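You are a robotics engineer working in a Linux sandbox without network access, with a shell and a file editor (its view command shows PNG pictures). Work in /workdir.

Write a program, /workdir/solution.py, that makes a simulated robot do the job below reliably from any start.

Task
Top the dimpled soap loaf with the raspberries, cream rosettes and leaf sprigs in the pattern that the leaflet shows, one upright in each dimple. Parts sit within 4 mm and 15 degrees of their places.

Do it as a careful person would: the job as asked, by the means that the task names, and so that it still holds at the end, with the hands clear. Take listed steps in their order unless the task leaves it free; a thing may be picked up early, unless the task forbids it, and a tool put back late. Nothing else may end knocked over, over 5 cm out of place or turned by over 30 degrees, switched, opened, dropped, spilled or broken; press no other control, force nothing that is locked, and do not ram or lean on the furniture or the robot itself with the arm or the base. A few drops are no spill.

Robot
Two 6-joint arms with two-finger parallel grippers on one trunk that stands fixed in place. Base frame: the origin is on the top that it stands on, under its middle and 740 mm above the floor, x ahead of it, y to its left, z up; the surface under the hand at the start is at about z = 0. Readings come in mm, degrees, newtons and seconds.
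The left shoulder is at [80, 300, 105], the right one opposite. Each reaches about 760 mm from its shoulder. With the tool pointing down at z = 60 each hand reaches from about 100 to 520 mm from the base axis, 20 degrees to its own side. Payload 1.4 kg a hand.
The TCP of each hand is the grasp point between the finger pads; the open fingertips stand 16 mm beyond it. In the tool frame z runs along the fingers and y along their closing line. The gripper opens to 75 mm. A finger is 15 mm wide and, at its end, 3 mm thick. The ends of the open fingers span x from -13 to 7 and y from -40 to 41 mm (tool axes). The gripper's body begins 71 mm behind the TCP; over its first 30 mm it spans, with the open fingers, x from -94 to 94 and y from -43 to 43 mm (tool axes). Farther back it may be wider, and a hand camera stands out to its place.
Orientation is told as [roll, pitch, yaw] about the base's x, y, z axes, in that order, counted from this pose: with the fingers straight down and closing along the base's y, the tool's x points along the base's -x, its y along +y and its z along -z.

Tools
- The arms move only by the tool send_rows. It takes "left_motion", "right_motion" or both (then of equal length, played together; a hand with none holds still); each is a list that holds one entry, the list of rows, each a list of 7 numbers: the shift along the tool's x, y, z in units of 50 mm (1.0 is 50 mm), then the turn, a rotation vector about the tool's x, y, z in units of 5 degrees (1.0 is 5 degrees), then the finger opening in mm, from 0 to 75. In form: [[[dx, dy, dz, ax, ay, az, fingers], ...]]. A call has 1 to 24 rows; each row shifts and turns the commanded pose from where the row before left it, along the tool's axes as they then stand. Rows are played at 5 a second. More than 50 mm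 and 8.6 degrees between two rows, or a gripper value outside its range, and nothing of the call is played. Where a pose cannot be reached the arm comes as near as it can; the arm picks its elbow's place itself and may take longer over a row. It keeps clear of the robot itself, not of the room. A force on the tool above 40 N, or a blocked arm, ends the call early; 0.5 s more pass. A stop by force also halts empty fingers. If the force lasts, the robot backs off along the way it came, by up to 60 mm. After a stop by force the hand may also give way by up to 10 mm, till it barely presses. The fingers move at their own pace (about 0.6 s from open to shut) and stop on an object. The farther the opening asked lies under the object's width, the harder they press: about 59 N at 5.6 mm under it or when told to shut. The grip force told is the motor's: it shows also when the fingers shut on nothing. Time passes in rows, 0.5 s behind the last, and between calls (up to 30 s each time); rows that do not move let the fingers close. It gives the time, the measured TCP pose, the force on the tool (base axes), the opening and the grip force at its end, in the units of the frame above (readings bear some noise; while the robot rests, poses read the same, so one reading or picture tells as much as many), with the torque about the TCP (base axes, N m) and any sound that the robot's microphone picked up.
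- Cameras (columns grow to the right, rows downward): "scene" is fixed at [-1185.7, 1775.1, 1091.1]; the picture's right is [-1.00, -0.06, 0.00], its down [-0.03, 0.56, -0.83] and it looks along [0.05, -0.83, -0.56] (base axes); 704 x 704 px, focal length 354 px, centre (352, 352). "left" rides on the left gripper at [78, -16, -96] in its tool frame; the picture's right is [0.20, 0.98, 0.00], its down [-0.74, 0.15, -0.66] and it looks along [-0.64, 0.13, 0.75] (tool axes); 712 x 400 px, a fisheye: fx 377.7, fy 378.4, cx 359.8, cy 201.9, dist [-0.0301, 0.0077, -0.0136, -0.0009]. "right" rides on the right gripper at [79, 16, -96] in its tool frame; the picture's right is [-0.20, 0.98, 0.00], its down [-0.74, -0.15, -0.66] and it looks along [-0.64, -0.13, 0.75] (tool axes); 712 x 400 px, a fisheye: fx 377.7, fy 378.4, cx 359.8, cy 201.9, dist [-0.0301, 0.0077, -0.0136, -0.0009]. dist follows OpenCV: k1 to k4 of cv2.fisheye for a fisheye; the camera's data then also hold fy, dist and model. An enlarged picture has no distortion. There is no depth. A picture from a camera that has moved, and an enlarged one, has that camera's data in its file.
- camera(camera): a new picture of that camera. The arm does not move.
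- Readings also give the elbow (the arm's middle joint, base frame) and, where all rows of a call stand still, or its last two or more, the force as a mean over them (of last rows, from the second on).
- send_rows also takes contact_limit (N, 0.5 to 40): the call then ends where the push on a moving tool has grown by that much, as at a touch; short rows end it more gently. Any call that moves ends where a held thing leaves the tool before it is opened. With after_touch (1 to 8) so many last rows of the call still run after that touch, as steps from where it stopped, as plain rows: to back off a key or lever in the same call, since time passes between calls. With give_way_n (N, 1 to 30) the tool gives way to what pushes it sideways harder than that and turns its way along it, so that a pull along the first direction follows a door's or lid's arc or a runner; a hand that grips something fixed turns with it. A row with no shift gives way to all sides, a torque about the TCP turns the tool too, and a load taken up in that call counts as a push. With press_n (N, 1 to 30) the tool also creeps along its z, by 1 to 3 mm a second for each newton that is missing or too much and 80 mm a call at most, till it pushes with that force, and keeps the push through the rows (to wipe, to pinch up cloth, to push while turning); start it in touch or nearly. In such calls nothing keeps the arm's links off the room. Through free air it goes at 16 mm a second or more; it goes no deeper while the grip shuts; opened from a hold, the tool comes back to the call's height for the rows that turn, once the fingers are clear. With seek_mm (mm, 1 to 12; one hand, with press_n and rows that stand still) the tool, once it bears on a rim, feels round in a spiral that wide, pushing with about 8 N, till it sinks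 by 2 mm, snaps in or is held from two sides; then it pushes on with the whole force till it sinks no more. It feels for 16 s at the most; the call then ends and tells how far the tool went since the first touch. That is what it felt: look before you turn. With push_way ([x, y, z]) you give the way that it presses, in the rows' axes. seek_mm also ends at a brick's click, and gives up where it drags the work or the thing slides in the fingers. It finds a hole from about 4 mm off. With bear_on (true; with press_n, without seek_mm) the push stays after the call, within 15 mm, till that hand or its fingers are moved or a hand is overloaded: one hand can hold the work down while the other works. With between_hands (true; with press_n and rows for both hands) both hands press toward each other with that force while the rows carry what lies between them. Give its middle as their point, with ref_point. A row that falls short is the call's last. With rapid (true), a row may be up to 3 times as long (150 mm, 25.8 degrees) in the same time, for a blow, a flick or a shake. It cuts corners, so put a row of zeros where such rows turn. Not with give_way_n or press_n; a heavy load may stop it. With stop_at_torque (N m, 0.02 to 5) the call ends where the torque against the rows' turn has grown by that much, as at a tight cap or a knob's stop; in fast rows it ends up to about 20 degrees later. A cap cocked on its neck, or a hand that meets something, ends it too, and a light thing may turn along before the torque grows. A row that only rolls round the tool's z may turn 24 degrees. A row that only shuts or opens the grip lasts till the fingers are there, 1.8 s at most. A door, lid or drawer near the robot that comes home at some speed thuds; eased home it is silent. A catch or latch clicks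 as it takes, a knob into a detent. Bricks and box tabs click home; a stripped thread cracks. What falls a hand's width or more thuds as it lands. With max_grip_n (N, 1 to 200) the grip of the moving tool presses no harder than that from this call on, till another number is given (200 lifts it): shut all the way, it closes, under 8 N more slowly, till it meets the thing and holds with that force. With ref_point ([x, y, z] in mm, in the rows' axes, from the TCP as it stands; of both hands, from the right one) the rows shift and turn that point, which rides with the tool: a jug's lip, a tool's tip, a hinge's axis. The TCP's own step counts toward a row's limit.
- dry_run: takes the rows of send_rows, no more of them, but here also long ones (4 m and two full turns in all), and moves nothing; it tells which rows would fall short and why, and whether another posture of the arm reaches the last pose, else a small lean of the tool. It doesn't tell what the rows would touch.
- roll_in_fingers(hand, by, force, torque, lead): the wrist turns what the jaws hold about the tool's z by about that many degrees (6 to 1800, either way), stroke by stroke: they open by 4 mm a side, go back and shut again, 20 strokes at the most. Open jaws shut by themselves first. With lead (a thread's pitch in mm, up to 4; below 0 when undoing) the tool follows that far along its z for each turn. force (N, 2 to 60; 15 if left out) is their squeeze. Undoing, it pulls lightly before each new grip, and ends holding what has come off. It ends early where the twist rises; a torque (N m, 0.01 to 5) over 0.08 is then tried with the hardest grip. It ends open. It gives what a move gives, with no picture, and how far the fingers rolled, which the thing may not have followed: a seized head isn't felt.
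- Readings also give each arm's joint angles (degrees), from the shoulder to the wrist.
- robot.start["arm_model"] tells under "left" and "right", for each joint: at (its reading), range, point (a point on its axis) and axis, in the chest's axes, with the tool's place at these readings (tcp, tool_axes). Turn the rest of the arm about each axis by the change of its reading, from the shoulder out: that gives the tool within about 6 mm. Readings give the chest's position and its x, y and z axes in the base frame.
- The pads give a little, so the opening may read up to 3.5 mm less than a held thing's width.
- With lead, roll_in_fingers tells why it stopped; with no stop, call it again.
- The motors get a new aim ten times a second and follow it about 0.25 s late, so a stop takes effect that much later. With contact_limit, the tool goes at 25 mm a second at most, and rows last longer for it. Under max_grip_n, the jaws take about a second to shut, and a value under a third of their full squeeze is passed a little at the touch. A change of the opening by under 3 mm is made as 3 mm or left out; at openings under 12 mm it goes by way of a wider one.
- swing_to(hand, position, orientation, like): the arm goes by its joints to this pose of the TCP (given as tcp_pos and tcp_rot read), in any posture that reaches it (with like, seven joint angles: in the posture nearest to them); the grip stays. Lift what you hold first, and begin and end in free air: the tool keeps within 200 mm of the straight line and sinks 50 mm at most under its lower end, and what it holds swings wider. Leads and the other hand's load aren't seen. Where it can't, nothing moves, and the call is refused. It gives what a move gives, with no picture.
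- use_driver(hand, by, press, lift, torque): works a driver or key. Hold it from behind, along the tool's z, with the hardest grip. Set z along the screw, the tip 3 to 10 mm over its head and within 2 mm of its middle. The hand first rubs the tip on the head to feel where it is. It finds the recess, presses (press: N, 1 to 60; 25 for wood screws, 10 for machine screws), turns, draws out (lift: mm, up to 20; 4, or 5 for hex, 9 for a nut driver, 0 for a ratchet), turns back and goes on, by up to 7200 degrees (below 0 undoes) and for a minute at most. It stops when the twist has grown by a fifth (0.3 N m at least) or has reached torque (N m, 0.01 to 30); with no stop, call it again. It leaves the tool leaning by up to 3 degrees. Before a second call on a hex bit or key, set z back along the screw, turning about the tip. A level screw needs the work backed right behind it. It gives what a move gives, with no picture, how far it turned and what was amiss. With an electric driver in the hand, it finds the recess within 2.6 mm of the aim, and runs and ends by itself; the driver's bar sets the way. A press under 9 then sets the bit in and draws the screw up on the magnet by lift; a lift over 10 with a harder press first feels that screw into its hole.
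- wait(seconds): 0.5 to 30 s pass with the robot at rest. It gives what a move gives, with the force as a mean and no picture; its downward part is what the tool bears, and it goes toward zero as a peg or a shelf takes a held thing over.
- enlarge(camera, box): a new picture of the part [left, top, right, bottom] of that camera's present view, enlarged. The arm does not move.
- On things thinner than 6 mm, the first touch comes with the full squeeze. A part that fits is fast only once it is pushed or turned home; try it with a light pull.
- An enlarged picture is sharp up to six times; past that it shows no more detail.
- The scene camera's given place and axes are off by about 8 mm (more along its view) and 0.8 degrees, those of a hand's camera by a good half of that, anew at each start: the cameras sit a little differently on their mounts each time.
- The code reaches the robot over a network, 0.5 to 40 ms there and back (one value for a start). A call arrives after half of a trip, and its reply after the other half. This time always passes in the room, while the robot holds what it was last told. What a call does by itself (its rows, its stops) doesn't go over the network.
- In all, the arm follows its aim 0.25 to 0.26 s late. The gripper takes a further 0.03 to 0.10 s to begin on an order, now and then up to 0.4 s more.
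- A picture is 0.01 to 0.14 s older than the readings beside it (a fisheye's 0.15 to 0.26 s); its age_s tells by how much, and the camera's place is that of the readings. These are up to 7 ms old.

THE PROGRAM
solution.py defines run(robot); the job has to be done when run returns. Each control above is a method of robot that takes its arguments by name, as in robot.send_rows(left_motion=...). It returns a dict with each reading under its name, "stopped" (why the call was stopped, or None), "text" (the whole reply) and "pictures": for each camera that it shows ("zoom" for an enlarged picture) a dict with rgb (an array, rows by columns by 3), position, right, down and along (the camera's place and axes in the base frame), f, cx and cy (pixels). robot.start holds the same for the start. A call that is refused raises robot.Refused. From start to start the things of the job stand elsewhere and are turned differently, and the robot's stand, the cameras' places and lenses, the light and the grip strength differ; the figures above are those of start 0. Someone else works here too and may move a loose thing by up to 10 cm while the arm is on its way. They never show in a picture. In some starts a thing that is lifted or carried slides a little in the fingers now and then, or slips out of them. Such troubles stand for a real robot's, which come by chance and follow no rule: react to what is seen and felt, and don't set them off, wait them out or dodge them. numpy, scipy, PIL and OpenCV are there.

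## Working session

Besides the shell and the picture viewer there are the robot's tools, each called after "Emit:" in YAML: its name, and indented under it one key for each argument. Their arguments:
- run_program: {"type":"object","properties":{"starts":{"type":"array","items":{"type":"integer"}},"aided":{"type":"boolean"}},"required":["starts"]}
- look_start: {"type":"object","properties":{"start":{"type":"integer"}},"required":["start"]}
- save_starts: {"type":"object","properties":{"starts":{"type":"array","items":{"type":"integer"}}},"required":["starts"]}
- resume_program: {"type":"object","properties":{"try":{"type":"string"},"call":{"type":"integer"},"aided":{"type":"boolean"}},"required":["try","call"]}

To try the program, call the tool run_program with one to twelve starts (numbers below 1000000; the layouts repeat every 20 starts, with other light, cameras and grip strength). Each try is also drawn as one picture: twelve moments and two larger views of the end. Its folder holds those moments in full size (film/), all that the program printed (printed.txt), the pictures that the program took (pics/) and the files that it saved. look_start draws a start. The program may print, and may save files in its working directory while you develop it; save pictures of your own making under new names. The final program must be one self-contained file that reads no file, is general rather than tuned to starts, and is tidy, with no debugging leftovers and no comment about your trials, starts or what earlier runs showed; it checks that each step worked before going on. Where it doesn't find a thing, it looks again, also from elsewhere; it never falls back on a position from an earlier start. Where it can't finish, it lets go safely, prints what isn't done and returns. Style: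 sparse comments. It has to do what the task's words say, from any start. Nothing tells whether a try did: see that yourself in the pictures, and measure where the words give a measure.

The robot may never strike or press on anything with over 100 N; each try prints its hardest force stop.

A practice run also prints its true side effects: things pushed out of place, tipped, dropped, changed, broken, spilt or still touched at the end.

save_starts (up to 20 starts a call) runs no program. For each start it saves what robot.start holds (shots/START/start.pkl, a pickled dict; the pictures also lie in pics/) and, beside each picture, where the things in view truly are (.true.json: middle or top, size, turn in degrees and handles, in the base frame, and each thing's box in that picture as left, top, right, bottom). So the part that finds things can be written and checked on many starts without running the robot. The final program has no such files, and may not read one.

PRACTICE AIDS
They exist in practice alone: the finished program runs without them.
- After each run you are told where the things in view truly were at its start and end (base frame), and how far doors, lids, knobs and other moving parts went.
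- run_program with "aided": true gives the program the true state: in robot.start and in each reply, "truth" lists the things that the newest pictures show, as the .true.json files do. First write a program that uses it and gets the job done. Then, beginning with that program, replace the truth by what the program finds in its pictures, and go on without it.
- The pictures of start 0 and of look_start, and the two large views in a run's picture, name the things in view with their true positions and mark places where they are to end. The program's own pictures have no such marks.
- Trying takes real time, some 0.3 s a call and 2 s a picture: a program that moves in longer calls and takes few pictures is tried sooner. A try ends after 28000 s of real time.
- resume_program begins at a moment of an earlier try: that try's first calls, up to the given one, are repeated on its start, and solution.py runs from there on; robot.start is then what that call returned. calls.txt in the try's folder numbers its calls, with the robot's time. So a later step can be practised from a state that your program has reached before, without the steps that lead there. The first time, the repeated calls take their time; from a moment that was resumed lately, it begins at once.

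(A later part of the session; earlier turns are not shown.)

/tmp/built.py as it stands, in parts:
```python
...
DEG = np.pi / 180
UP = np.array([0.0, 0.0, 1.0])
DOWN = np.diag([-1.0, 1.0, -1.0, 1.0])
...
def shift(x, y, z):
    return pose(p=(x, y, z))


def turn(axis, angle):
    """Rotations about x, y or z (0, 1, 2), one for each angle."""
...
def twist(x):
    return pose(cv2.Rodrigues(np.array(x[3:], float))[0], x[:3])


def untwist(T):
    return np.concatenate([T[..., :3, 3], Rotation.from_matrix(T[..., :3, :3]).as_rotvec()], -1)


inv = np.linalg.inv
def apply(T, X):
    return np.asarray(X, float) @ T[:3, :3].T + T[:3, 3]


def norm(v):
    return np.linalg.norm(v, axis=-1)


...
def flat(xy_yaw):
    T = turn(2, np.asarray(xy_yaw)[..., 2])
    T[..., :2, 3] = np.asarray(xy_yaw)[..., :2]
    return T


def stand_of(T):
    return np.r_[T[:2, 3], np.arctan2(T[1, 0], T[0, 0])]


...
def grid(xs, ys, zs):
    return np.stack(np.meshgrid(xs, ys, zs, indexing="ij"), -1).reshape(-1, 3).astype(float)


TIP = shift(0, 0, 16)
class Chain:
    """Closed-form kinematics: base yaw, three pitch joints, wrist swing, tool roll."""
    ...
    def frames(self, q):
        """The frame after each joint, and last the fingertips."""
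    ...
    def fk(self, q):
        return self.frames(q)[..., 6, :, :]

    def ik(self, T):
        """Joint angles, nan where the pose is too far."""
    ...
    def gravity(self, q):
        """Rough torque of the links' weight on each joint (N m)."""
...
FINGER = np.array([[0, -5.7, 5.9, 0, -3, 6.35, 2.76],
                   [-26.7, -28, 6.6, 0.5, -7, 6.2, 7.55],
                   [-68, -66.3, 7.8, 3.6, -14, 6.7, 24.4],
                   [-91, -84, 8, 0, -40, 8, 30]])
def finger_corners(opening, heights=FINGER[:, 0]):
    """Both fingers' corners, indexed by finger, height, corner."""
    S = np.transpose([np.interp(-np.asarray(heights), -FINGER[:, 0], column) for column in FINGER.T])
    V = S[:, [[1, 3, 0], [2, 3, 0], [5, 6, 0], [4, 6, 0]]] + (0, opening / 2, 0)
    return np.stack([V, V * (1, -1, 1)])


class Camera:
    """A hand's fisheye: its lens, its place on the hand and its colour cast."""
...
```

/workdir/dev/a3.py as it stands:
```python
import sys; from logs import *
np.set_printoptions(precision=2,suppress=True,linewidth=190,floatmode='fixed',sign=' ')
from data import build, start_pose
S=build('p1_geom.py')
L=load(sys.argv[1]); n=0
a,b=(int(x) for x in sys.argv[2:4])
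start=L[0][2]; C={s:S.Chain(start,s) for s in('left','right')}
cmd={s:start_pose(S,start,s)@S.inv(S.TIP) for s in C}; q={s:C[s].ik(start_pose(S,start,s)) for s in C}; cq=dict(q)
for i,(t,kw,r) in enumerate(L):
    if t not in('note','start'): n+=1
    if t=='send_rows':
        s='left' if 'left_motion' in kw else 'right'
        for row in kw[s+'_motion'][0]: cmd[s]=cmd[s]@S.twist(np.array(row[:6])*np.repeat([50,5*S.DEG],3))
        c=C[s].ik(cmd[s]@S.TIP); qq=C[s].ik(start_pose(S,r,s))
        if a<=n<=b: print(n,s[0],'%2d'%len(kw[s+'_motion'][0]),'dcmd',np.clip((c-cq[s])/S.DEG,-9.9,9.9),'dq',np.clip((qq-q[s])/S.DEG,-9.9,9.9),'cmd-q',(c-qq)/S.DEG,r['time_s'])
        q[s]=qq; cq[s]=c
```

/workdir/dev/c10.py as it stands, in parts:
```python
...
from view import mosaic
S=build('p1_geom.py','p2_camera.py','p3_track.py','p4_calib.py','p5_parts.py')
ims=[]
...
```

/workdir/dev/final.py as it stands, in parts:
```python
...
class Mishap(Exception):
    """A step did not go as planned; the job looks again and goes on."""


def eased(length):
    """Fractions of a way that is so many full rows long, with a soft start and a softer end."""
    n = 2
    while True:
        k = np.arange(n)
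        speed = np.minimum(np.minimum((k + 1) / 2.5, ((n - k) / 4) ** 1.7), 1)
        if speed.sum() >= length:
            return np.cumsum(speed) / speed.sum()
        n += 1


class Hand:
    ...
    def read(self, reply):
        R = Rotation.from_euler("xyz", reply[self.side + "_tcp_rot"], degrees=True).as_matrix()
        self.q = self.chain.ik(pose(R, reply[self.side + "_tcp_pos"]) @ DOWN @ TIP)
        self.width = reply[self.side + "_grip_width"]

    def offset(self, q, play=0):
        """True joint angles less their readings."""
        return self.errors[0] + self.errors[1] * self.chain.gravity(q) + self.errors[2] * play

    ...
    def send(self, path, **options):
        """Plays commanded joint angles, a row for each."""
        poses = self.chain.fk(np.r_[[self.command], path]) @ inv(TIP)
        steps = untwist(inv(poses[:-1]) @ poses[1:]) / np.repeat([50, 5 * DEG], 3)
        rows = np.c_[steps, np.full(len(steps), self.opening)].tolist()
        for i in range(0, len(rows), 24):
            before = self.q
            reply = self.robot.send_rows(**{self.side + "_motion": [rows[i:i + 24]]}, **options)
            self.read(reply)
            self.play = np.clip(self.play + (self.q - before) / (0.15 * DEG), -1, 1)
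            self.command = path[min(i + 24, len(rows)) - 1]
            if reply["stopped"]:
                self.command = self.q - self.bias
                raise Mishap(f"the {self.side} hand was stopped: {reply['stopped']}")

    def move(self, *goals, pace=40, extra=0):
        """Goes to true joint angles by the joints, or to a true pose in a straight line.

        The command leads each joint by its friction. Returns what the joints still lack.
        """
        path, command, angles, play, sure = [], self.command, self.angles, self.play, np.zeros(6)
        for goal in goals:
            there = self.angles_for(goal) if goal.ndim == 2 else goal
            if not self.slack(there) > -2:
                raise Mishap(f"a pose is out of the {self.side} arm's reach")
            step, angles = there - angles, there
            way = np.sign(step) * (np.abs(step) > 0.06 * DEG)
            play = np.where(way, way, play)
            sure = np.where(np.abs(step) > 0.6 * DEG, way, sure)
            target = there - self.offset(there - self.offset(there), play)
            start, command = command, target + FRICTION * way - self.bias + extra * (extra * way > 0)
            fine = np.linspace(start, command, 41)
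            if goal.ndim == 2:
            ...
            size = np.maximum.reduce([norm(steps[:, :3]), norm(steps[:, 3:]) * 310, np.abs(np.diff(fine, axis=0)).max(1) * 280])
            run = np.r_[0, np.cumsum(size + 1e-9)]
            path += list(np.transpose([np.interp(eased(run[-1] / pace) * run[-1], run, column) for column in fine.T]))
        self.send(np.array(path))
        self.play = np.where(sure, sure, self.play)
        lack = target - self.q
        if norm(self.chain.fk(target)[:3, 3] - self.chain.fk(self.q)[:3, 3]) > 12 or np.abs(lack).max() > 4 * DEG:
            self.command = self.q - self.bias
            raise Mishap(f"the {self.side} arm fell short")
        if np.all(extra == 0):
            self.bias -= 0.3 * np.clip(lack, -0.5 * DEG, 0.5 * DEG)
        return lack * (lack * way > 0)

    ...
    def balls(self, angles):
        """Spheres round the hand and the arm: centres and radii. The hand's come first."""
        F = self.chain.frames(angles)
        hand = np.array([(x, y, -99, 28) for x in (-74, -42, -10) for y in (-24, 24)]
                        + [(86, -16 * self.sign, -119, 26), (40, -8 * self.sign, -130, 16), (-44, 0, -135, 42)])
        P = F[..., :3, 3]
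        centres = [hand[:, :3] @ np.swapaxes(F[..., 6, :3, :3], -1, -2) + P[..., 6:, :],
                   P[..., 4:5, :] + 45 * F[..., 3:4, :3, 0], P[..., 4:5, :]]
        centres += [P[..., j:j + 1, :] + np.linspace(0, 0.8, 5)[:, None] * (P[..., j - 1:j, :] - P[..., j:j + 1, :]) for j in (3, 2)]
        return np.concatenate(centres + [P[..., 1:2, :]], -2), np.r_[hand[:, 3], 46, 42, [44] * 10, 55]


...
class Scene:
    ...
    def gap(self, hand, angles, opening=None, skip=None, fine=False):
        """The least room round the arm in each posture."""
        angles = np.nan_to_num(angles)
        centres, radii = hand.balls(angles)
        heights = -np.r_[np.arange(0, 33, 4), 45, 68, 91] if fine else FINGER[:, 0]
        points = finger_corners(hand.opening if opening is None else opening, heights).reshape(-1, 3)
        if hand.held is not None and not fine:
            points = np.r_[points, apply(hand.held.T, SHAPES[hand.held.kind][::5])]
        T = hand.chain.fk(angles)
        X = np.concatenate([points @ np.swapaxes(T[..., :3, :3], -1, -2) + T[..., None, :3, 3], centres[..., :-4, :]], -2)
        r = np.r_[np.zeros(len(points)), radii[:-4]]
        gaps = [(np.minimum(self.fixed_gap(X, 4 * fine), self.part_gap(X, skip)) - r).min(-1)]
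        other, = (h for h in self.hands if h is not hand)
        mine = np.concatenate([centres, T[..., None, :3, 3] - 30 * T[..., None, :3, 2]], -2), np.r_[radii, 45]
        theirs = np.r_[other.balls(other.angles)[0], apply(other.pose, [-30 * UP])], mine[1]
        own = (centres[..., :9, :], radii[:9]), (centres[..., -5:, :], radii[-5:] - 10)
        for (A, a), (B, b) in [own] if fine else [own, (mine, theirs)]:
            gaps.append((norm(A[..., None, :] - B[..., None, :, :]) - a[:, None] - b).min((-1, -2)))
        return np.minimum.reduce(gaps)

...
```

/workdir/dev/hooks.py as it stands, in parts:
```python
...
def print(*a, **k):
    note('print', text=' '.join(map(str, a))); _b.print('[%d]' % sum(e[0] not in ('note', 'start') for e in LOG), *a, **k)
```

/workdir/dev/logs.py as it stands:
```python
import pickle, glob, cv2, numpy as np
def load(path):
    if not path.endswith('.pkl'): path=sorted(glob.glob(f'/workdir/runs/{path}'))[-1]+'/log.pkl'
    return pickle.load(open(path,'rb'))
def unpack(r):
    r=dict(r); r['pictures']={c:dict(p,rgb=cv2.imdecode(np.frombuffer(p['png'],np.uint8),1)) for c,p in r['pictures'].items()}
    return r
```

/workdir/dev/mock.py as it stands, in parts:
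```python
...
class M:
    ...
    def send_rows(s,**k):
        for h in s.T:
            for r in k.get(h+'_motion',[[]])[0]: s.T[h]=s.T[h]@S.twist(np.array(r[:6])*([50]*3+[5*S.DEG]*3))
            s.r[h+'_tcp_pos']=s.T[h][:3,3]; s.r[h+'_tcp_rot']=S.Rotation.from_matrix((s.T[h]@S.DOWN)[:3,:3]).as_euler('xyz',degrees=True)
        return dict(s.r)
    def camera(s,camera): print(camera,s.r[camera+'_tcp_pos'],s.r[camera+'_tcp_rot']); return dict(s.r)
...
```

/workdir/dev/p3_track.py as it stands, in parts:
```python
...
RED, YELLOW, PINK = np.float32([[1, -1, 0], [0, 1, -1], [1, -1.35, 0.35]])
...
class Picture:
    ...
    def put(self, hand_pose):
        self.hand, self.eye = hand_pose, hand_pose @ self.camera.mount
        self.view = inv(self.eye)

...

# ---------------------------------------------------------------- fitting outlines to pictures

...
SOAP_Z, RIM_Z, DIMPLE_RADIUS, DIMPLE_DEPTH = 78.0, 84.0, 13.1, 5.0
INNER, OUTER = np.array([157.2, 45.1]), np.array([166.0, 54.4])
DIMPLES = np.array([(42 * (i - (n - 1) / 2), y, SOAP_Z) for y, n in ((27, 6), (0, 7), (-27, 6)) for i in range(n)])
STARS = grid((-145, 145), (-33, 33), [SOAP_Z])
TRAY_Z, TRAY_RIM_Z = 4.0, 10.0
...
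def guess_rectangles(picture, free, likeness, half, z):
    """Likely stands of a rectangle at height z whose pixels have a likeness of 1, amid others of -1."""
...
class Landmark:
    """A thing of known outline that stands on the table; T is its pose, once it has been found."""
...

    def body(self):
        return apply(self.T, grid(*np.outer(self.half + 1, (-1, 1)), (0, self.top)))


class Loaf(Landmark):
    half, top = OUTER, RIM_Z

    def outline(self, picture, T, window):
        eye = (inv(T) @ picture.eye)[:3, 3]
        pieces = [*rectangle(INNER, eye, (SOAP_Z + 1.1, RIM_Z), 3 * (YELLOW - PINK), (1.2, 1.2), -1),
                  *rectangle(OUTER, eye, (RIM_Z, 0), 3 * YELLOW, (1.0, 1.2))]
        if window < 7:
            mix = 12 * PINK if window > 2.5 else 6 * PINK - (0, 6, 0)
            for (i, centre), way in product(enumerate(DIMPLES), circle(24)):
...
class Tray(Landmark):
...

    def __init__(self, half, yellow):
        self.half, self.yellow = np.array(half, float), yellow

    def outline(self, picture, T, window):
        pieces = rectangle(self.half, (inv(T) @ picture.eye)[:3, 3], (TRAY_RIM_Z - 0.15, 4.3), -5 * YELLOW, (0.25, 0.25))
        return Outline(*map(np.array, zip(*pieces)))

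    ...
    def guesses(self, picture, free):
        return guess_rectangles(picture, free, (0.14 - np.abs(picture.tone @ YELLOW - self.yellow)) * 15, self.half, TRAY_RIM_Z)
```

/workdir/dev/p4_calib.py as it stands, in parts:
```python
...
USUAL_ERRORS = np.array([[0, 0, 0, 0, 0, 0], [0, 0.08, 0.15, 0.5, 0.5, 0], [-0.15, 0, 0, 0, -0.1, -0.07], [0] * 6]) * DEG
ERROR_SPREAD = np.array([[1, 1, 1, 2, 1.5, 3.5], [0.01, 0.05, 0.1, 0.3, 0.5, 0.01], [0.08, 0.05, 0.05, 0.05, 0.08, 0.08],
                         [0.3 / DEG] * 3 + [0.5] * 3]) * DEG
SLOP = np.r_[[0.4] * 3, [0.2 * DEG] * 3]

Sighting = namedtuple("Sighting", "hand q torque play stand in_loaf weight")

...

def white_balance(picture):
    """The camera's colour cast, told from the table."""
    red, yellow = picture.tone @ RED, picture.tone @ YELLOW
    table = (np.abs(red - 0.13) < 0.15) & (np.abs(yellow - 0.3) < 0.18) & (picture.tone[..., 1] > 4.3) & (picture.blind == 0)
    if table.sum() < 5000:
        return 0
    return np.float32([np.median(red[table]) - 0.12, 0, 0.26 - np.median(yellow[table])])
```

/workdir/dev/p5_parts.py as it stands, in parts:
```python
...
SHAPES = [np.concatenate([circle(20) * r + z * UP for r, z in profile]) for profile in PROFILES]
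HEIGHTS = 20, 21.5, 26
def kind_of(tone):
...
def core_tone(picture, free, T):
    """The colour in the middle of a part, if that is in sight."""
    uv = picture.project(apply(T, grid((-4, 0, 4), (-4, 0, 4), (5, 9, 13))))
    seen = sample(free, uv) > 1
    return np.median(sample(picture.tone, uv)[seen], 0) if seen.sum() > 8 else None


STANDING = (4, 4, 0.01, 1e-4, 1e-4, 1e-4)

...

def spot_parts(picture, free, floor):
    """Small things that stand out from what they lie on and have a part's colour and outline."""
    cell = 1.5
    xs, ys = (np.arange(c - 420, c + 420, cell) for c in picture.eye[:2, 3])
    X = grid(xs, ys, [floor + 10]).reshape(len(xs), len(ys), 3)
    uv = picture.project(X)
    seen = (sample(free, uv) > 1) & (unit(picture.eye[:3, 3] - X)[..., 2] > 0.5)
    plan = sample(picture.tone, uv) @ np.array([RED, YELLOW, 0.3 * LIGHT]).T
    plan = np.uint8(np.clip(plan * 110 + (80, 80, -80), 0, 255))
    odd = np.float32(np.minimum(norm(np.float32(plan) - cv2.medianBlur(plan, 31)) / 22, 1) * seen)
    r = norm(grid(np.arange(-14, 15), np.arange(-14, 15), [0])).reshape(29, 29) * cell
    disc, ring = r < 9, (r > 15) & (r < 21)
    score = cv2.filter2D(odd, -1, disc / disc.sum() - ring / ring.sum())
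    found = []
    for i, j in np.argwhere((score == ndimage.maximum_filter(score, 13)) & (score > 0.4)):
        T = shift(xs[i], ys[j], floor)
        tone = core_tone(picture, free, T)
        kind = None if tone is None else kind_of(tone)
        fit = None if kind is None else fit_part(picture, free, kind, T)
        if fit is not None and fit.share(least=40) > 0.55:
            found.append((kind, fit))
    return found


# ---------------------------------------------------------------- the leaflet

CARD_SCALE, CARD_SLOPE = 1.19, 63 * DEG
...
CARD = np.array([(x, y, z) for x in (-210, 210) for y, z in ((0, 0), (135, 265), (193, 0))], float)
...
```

View /workdir/pics/v.png

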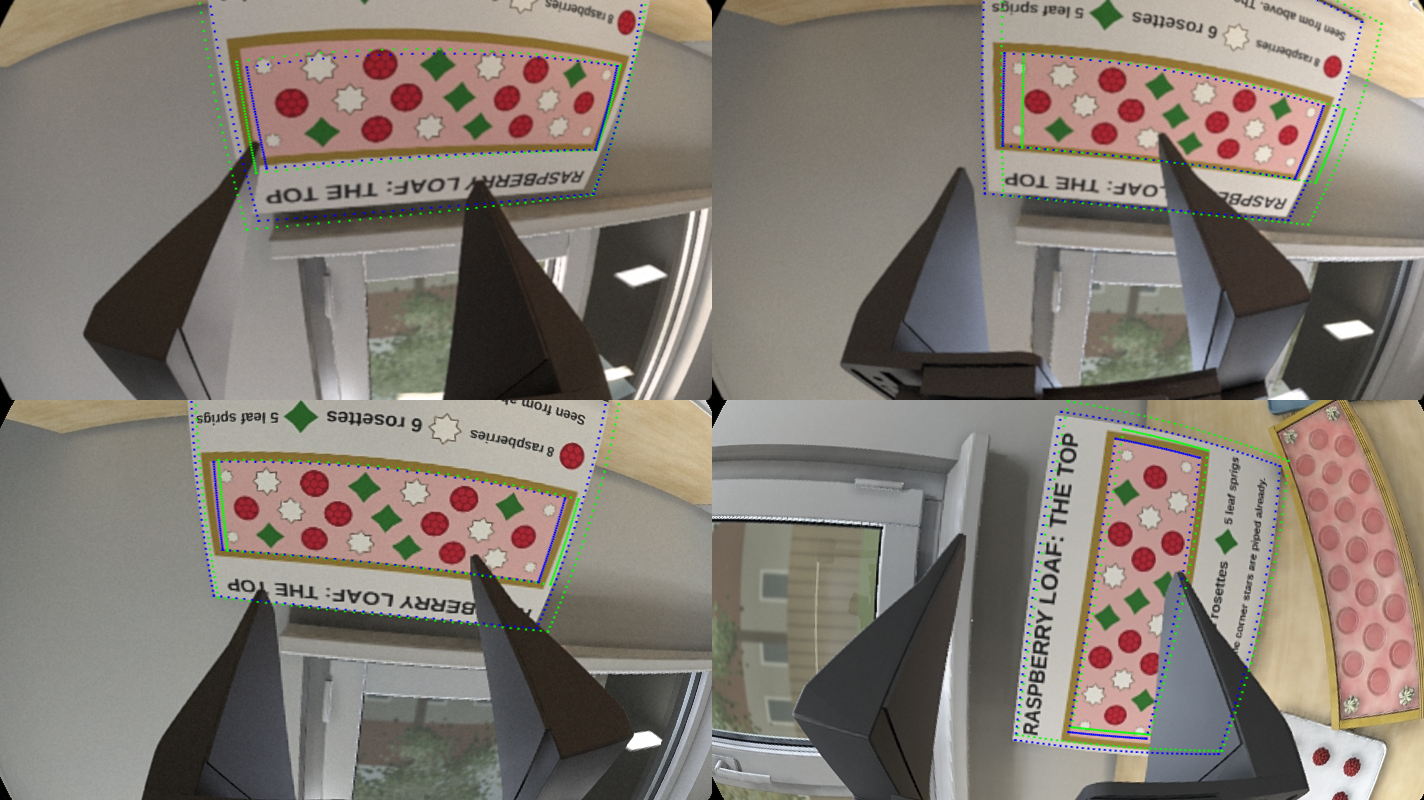

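```bash
cd /workdir/dev; python - <<'EOF'
s=open('p3_track.py').read()
s=s.replace('''    def __init__(self, half, yellow):
        self.half, self.yellow = np.array(half, float), yellow
''','''    def __init__(self, half, colour):
        self.half, self.colour = np.array(half, float), np.float32(colour)
''').replace('''        return guess_rectangles(picture, free, (0.14 - np.abs(picture.tone @ YELLOW - self.yellow)) * 15, self.half, TRAY_RIM_Z)''',
'''        unlike = norm(picture.tone @ np.c_[RED, YELLOW] - self.colour)
        return guess_rectangles(picture, free, (0.1 - unlike) * 25, self.half, TRAY_RIM_Z)''')
s=s.replace('''    def body(self):
        return apply(self.T, grid(*np.outer(self.half + 1, (-1, 1)), (0, self.top)))
''','''    def body(self):
        return apply(self.T, grid(*np.outer(self.half + 1, (-1, 1)), (0, self.top)))

    def under(self, X):
        return self.T is not None and np.all(np.abs(apply(inv(self.T), X)[:2]) < self.half)

    def nearest_turn(self, guess):
        """Of the poses that look like the guess, the one that is turned least from the last known."""
        if self.T is None:
            return guess
        step = np.pi / 2 if self.half[0] == self.half[1] else np.pi
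        return guess @ turn(2, step * np.round((stand_of(self.T) - stand_of(guess))[2] / step))
''')
open('p3_track.py','w').write(s)

s=open('p4_calib.py').read()
a=s.index('Sighting = namedtuple'); b=s.index('def white_balance')
s=s[:a]+'''Sighting = namedtuple("Sighting", "hand q torque play stand seen_from weight")


class Calibration:
    """The arms' errors and the landmarks' stands (x, y, yaw) that best explain all sightings."""

    def __init__(self, hands):
        self.hands, self.landmarks = hands, set()
        self.sightings, self.stands, self.misfit = [], np.zeros((0, 3)), 0

    def solve(self, sightings, stands):
        hands = self.hands
        split = len(hands) * USUAL_ERRORS.size
        groups = [[np.array(column) for column in zip(*(s[1:] for s in sightings if s.hand is hand))] for hand in hands]

        def unpack(x):
            return USUAL_ERRORS + x[:split].reshape(-1, 4, 6) * ERROR_SPREAD, x[split:].reshape(-1, 3)

        def misses(x):
            errors, stands = unpack(x)
            out = [x[:split]]
            for hand, e, group in zip(hands, errors, groups):
                if group:
                    q, torque, play, stand, seen_from, weight = group
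                    T = hand.chain.fk(q + e[0] + e[1] * torque + e[2] * play) @ twist(e[3])
                    out.append((weight @ untwist(inv(flat(stands[stand]) @ seen_from) @ T)[..., None]).ravel())
            return np.concatenate(out)

        x = np.r_[np.ravel([(hand.errors - USUAL_ERRORS) / ERROR_SPREAD for hand in hands]), np.ravel(stands)]
        for _ in range(2):
            r = misses(x)
            J = np.transpose([(misses(x + d) - r) / 1e-5 for d in np.eye(len(x)) * 1e-5])
            x = x - np.linalg.solve(J.T @ J + 1e-6 * np.eye(len(x)), J.T @ r)
        return *unpack(x), np.sum(misses(x) ** 2)

    def add(self, hand, picture, landmark, T, information, new=False):
        """Takes in a sighting at the landmark's last stand or at a new one, unless it doesn't agree.

        The hand's pose and the picture's are then set by this sighting.
        """
        stands = np.r_[self.stands, [stand_of(T)]] if new else self.stands
        stand = len(self.stands) if new else landmark.stand
        scatter = 4 * inv(information + np.diag(np.repeat((30.0, 0.1), 3) ** -2)) + np.diag(SLOP ** 2)
        sighting = Sighting(hand, hand.q, hand.chain.gravity(hand.q), hand.play, stand,
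                            inv(T) @ picture.hand, np.linalg.cholesky(inv(scatter)).T)
        errors, stands, misfit = self.solve(self.sightings + [sighting], stands)
        if misfit > self.misfit + 90:
            return False
        self.sightings.append(sighting)
        self.stands, self.misfit, landmark.stand = stands, misfit, stand
        self.landmarks.add(landmark)
        for known in self.landmarks:
            known.T = flat(stands[known.stand])
        for h, e in zip(self.hands, errors):
            h.errors, h.tip = e, twist(e[3])
        gap = untwist(inv(hand.pose) @ landmark.T @ sighting.seen_from)
        doubt = np.diag(np.repeat((2.0, 0.01), 3) ** -2)
        hand.tip = hand.tip @ twist(np.linalg.solve(information + doubt, information @ gap))
        hand.sightings += 1
        picture.put(hand.pose)
        return True


'''+s[b:]
open('p4_calib.py','w').write(s)

s=open('p5_parts.py').read()
s=s.replace('''def spot_parts(picture, free, floor):
    """Small things that stand out from what they lie on and have a part's colour and outline."""
''','''def spot_parts(picture, free, floor):
    """Where small things of a part's colour stand out from what they lie on."""
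''')
a=s.index("    found = []\n    for i, j in np.argwhere((score"); b=s.index('# ---------------------------------------------------------------- the leaflet')
s=s[:a]+'''    for i, j in np.argwhere((score == ndimage.maximum_filter(score, 13)) & (score > 0.4)):
        T = shift(xs[i], ys[j], floor)
        kind = kind_at(picture, free, T)
        if kind is not None:
            yield kind, T


'''+s[b:]
s=s.replace('''STANDING = (4''','''def kind_at(picture, free, T):
    tone = core_tone(picture, free, T)
    return None if tone is None else kind_of(tone)


STANDING = (4''')
open('p5_parts.py','w').write(s)
EOF
cat > p6_hand.py <<'EOF'


# ---------------------------------------------------------------- moving a hand

FRICTION = np.array([0.15, 0.25, 0.25, 0.2, 0.22, 0.15]) * DEG
GRIP_N = 4


class Mishap(Exception):
    """A step did not go as planned; the job looks again and goes on."""


def eased(length):
    """Fractions of a way that is so many full rows long, with a soft start and a softer end."""
    n = 2
    while True:
        k = np.arange(n)
        speed = np.minimum(np.minimum((k + 1) / 2.5, ((n - k) / 4) ** 1.7), 1)
        if speed.sum() >= length:
            return np.cumsum(speed) / speed.sum()
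        n += 1


class Hand:
    def __init__(self, robot, side):
        self.robot, self.side = robot, side
        self.sign = 1 if side == "left" else -1
        self.chain = Chain(robot.start, side)
        self.errors, self.tip, self.sightings = USUAL_ERRORS, np.eye(4), 0
        self.play, self.bias = np.zeros(6), np.zeros(6)
        self.read(robot.start)
        self.command, self.opening = self.q, min(self.width, 75)
        self.camera = Camera(robot.start["pictures"][side], self.chain.fk(self.q))
        self.ready, self.held = False, None

    def read(self, reply):
        R = Rotation.from_euler("xyz", reply[self.side + "_tcp_rot"], degrees=True).as_matrix()
        self.q = self.chain.ik(pose(R, reply[self.side + "_tcp_pos"]) @ DOWN @ TIP)
        self.width = reply[self.side + "_grip_width"]

    def offset(self, q, play=0):
        """True joint angles less their readings."""
        return self.errors[0] + self.errors[1] * self.chain.gravity(q) + self.errors[2] * play

    @property
    def angles(self):
        return self.q + self.offset(self.q, self.play)

    @property
    def pose(self):
        return self.chain.fk(self.angles) @ self.tip

    def angles_for(self, T):
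        return self.chain.ik(T @ inv(self.tip))

    def slack(self, angles):
        return self.chain.slack(angles - self.offset(self.q))

    def send(self, path, **options):
        """Plays commanded joint angles, a row for each."""
        poses = self.chain.fk(np.r_[[self.command], path]) @ inv(TIP)
        steps = untwist(inv(poses[:-1]) @ poses[1:]) / np.repeat([50, 5 * DEG], 3)
        rows = np.c_[steps, np.full(len(steps), self.opening)].tolist()
        for i in range(0, len(rows), 24):
            before = self.q
            try:
                reply = self.robot.send_rows(**{self.side + "_motion": [rows[i:i + 24]]}, **options)
            except self.robot.Refused as refusal:
                raise Mishap(f"a move of the {self.side} hand was refused: {refusal}")
            self.read(reply)
            self.play = np.clip(self.play + (self.q - before) / (0.15 * DEG), -1, 1)
            self.command = path[min(i + 24, len(rows)) - 1]
            if reply["stopped"]:
                self.command = self.q
                raise Mishap(f"the {self.side} hand was stopped: {reply['stopped']}")

    def move(self, *goals, pace=40, learn=0.3):
        """Goes to true joint angles by the joints, or to a true pose in a straight line.

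        The command leads each joint by its friction and by what it has lately fallen short.
        """
        path, command, angles, play, sure = [], self.command, self.angles, self.play, np.zeros(6)
        for goal in goals:
            there = self.angles_for(goal) if goal.ndim == 2 else goal
            if not self.slack(there) > -3:
                raise Mishap(f"a pose is out of the {self.side} arm's reach")
            step, angles = there - angles, there
            way = np.sign(step) * (np.abs(step) > 0.06 * DEG)
            play = np.where(way, way, play)
            sure = np.where(np.abs(step) > 0.6 * DEG, way, sure)
            target = there - self.offset(there - self.offset(there), play)
            start, command = command, target + FRICTION * way - self.bias
            fine = np.linspace(start, command, 41)
            if goal.ndim == 2:
                poses = self.chain.fk(fine)
                poses[:, :3, 3] = np.linspace(poses[0, :3, 3], poses[-1, :3, 3], 41)
                fine = np.where(np.isnan(self.chain.ik(poses)), fine, self.chain.ik(poses))
            poses = self.chain.fk(fine) @ inv(TIP)
            steps = untwist(inv(poses[:-1]) @ poses[1:])
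            size = np.maximum.reduce([norm(steps[:, :3]), norm(steps[:, 3:]) * 310, np.abs(np.diff(fine, axis=0)).max(1) * 280])
            run = np.r_[0, np.cumsum(size + 1e-9)]
            path += list(np.transpose([np.interp(eased(run[-1] / pace) * run[-1], run, column) for column in fine.T]))
        self.send(np.array(path))
        self.play = np.where(sure, sure, self.play)
        lack = target - self.q
        if norm(self.chain.fk(target)[:3, 3] - self.chain.fk(self.q)[:3, 3]) > 14 or np.abs(lack).max() > 4 * DEG:
            raise Mishap(f"the {self.side} arm fell short")
        self.bias -= learn * np.clip(lack, -0.5 * DEG, 0.5 * DEG)

    def reach(self, T, across, height=1.5, tries=4):
        """Goes straight to a pose, and again till it is within these distances of it."""
        for _ in range(tries):
            self.move(T, pace=15, learn=0.4)
            miss = (self.pose - T)[:3, 3]
            if norm(miss[:2]) < across and abs(miss[2]) < height:
                return

    def grip(self, opening):
        self.opening = float(opening)
        self.send(np.tile(self.command, (5, 1)), max_grip_n=GRIP_N)

    def look(self):
        rgb = self.robot.camera(camera=self.side)["pictures"][self.side]["rgb"]
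        return Picture(self.camera, rgb, self.width, self.pose)

    def balls(self, angles):
        """Spheres round the hand and the arm: centres and radii. The hand's come first."""
        F = self.chain.frames(angles)
        hand = np.array([(x, y, -99, 28) for x in (-74, -42, -10) for y in (-24, 24)]
                        + [(86, -16 * self.sign, -119, 26), (40, -8 * self.sign, -130, 16), (-44, 0, -135, 42)])
        P, T = F[..., :3, 3], F[..., 6, :, :] @ self.tip
        centres = [hand[:, :3] @ np.swapaxes(T[..., :3, :3], -1, -2) + T[..., None, :3, 3],
                   P[..., 4:5, :] + 45 * F[..., 3:4, :3, 0], P[..., 4:5, :]]
        centres += [P[..., j:j + 1, :] + np.linspace(0, 0.8, 5)[:, None] * (P[..., j - 1:j, :] - P[..., j:j + 1, :]) for j in (3, 2)]
        return np.concatenate(centres + [P[..., 1:2, :]], -2), np.r_[hand[:, 3], 46, 42, [44] * 10, 55]


# ---------------------------------------------------------------- what stands on the table

class Part:
    def __init__(self, kind, T):
        self.kind, self.T = kind, T

    @property
    def middle(self):
        return apply(self.T, 10 * UP)

    def body(self):
        return apply(self.T, (SHAPES[self.kind] - 9 * UP) * 1.12 + 9 * UP)


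def box_gap(X, half, top):
    out = np.concatenate([np.abs(X[..., :2]) - half, X[..., 2:] - top], -1)
    return norm(np.maximum(out, 0)) + np.minimum(out.max(-1), 0)


class Scene:
    def __init__(self, hands):
        self.hands = hands
        self.loaf, self.card = Loaf(), Landmark()
        self.trays = [Tray((85, 85), (0.01, 0.03)), Tray((85, 105), (-0.16, -0.08))]
        self.pattern, self.topped, self.loose = None, set(), []

    def seat(self, dimple):
        return self.loaf.T @ shift(*DIMPLES[dimple] - DIMPLE_DEPTH * UP)

    def parts(self):
        return self.loose + [Part(self.pattern[i], self.seat(i)) for i in self.topped]

    def floor(self, X):
        return TRAY_Z if any(tray.under(X) for tray in self.trays) else 0.0

    def fixed_gap(self, X, sink=0):
        """Distance from the robot's feet and mast, the mould, the leaflet and the wall behind it.

        The table and the soap count as lower by sink.
        """
        gaps = [X[..., 2] - TRAY_Z + sink, norm(X[..., :2]) - 50]
        gaps += [box_gap(X - hand.chain.base, half, top) for hand in self.hands for half, top in (((42, 105), 25), ((45, 45), 80))]
        if self.loaf.T is None:
            gaps.append(X[..., 2] - 110)
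        else:
            L = apply(inv(self.loaf.T), X)
            cavity = (INNER - np.abs(L[..., :2])).min(-1)
            gaps += [box_gap(L, OUTER, SOAP_Z - sink), np.maximum(box_gap(L, OUTER, RIM_Z), cavity)]
            gaps.append(np.maximum(norm(np.abs(L[..., :2]) - STARS[3, :2]) - 10, L[..., 2] - 88))
        if self.card.T is None:
            gaps += [365 - X[..., 0], np.maximum(480 - np.abs(X[..., :2]) @ (0.72, 0.69), 250 - X[..., 2])]
        else:
            C = apply(inv(self.card.T), X)
            face = C[..., 2] * np.cos(CARD_SLOPE) - C[..., 1] * np.sin(CARD_SLOPE)
            gaps.append(np.maximum(box_gap(C - (0, 95, 0), (215, 100), 265), face) - 10)
            gaps += [190 - C[..., 1], np.maximum(85 - C[..., 1], 260 - C[..., 2])]
        return np.minimum.reduce(gaps)

    def part_gap(self, X, skip=None):
        gap = np.full(X.shape[:-1], 99.0)
        low, high = X.reshape(-1, 3).min(0) - 40, X.reshape(-1, 3).max(0) + 40
        for part in self.parts():
            if np.all((low < part.middle) & (part.middle < high)) and (skip is None or norm(part.middle - skip) > 12):
                d = X - part.middle
                size = 10.5 if part.T[2, 2] > 0.9 else 14
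                gap = np.minimum(gap, np.maximum(norm(d[..., :2]) - size, d[..., 2] + 10 - HEIGHTS[part.kind]))
        return gap

    def gap(self, hand, angles, opening=None, skip=None, fine=False):
        """The least room round the arm in each posture."""
        angles = np.nan_to_num(angles)
        centres, radii = hand.balls(angles)
        heights = -np.r_[np.arange(0, 33, 4), 45, 68, 91] if fine else FINGER[:, 0]
        points = finger_corners(hand.opening if opening is None else opening, heights).reshape(-1, 3)
        if hand.held is not None and not fine:
            points = np.r_[points, apply(hand.held.T, SHAPES[hand.held.kind][::5])]
        T = hand.chain.fk(angles) @ hand.tip
        X = np.concatenate([points @ np.swapaxes(T[..., :3, :3], -1, -2) + T[..., None, :3, 3], centres[..., :-4, :]], -2)
        r = np.r_[np.zeros(len(points)), radii[:-4]]
        gaps = [(np.minimum(self.fixed_gap(X, 4 * fine), self.part_gap(X, skip)) - r).min(-1)]
        other, = (h for h in self.hands if h is not hand)
        mine = np.concatenate([centres, T[..., None, :3, 3] - 30 * T[..., None, :3, 2]], -2), np.r_[radii, 45]
        theirs = np.r_[other.balls(other.angles)[0], apply(other.pose, [-30 * UP])], mine[1]
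        own = (centres[..., :9, :], radii[:9]), (centres[..., -5:, :], radii[-5:] - 10)
        for (A, a), (B, b) in [own] if fine else [own, (mine, theirs)]:
            gaps.append((norm(A[..., None, :] - B[..., None, :, :]) - a[:, None] - b).min((-1, -2)))
        return np.minimum.reduce(gaps)

    def screens(self, hand, but=None):
        """Convex bodies round the robot, what the hand holds and the big things but one."""
        out = [grid((-45, 45), (-45, 45), (0, 60))] + [h.chain.base + grid((-42, 42), (-105, 105), (0, 25)) for h in self.hands]
        cube = grid((-0.8, 0.8), (-0.8, 0.8), (-0.8, 0.8))
        for h in self.hands:
            centres, radii = h.balls(h.angles)
            out += [c + r * cube for c, r in list(zip(centres, radii))[-6 if h is hand else 0:]]
        if hand.held is not None:
            out.append(Part(hand.held.kind, hand.pose @ hand.held.T).body())
        if self.card.T is not None:
            out.append(apply(self.card.T, CARD))
        if self.loaf.T is not None and but is not self.loaf:
            out.append(self.loaf.body())
        return out
EOF
```

```text
(no output)
```

```bash
cd /workdir/dev; python a3.py 010_start15 147 154; python - <<'EOF'
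from logs import *
L=[e for e in load('010_start15') if e[0] not in('note','start')]
for n in (149,150,151,152,290):
    t=L[n-1][2].get('text',''); print(n,L[n-1][0],[l for l in t.split('\n') if not l.startswith(('left','chest','right_m','right_e','right_g'))])
EOF
```

```text
147 r 24 dcmd [-9.90  9.90 -5.98  9.90 -9.90  9.90] dq [-9.90  9.70 -5.77  9.90 -9.90  9.90] cmd-q [-0.17  0.46  0.11 -0.34 -0.05  0.14] 313.5
149 r  3 dcmd [ 0.63  0.86  1.53 -2.34  0.37  0.34] dq [ 0.51  1.18  1.29 -2.18  0.17  0.30] cmd-q [-0.05  0.14  0.35 -0.50  0.14  0.17] 314.9
150 r  5 dcmd [-0.15  1.99  4.31 -6.32 -0.24  0.05] dq [-0.01  0.64  2.54 -3.38 -0.07  0.19] cmd-q [-0.19  1.48  2.12 -3.43 -0.02  0.03] 316.4
151 r 18 dcmd [-9.90 -7.37  1.69  6.05  0.29 -0.25] dq [-9.90 -6.25  3.54  3.10  0.40 -0.08] cmd-q [-0.13  0.36  0.26 -0.48 -0.14 -0.14] 321.1
152 r 18 dcmd [ 9.90  9.90 -9.90  2.89 -0.51 -0.01] dq [ 9.90  9.90 -9.90  2.38 -0.60  0.07] cmd-q [-0.31  0.58 -0.20  0.03 -0.05 -0.22] 325.7
154 r  4 dcmd [-1.01  1.80 -0.44 -1.92  0.31 -0.70] dq [-1.05  2.23 -0.56 -1.67  0.30 -0.54] cmd-q [-0.26  0.15 -0.08 -0.22 -0.03 -0.38] 327.2
149 send_rows ['time_s: 314.9', 'right_tcp_pos: [315.8, -298.9, 50.0]', 'right_tcp_rot: [1.0, -10.5, 1.9]', 'right_ft_force: [-1.1, -0.7, 1.0]', 'right_joint angles: [-0.3, -1.2, 0.0, 122.2, 48.6, 88.6, -2.2]', "right joints allow a turn about the tool's z of: [130.0, -120.0]"]
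150 send_rows ['time_s: 316.4', 'right_tcp_pos: [315.1, -298.6, 36.8]', 'right_tcp_rot: [1.1, -10.7, 1.7]', 'right_ft_force: [-0.6, -0.9, 13.9]', 'right_joint angles: [-0.3, -0.6, 0.0, 124.7, 45.2, 88.6, -1.9]', "right joints allow a turn about the tool's z of: [130.0, -120.0]"]
151 send_rows ['time_s: 321.1', 'right_tcp_pos: [268.7, -393.3, 46.2]', 'right_tcp_rot: [0.7, -10.3, -22.4]', 'right_ft_force: [-0.3, 0.5, 0.8]', 'right_joint angles: [-24.4, -6.8, 0.0, 128.2, 48.3, 89.0, -2.0]', "right joints allow a turn about the tool's z of: [130.0, -120.0]"]
152 send_rows ['time_s: 325.7', 'right_tcp_pos: [358.7, -296.2, 57.6]', 'right_tcp_rot: [1.3, -10.7, 2.1]', 'right_ft_force: [-1.4, 0.2, 0.7]', 'right_joint angles: [0.1, 7.3, 0.0, 111.3, 50.7, 88.3, -2.0]', "right joints allow a turn about the tool's z of: [120.0, -120.0]"]
290 send_rows ['time_s: 576.5', 'right_tcp_pos: [222.8, -410.9, 160.7]', 'right_tcp_rot: [0.1, -14.7, -23.2]', 'right_ft_force: [0.4, 0.1, -0.2]', 'right_joint angles: [-34.3, -19.6, 0.0, 111.8, 73.3, 87.1, -10.7]', 'stopped in row 3 (left hand): the held thing left the tool; the commanded pose is now the measured one']
```

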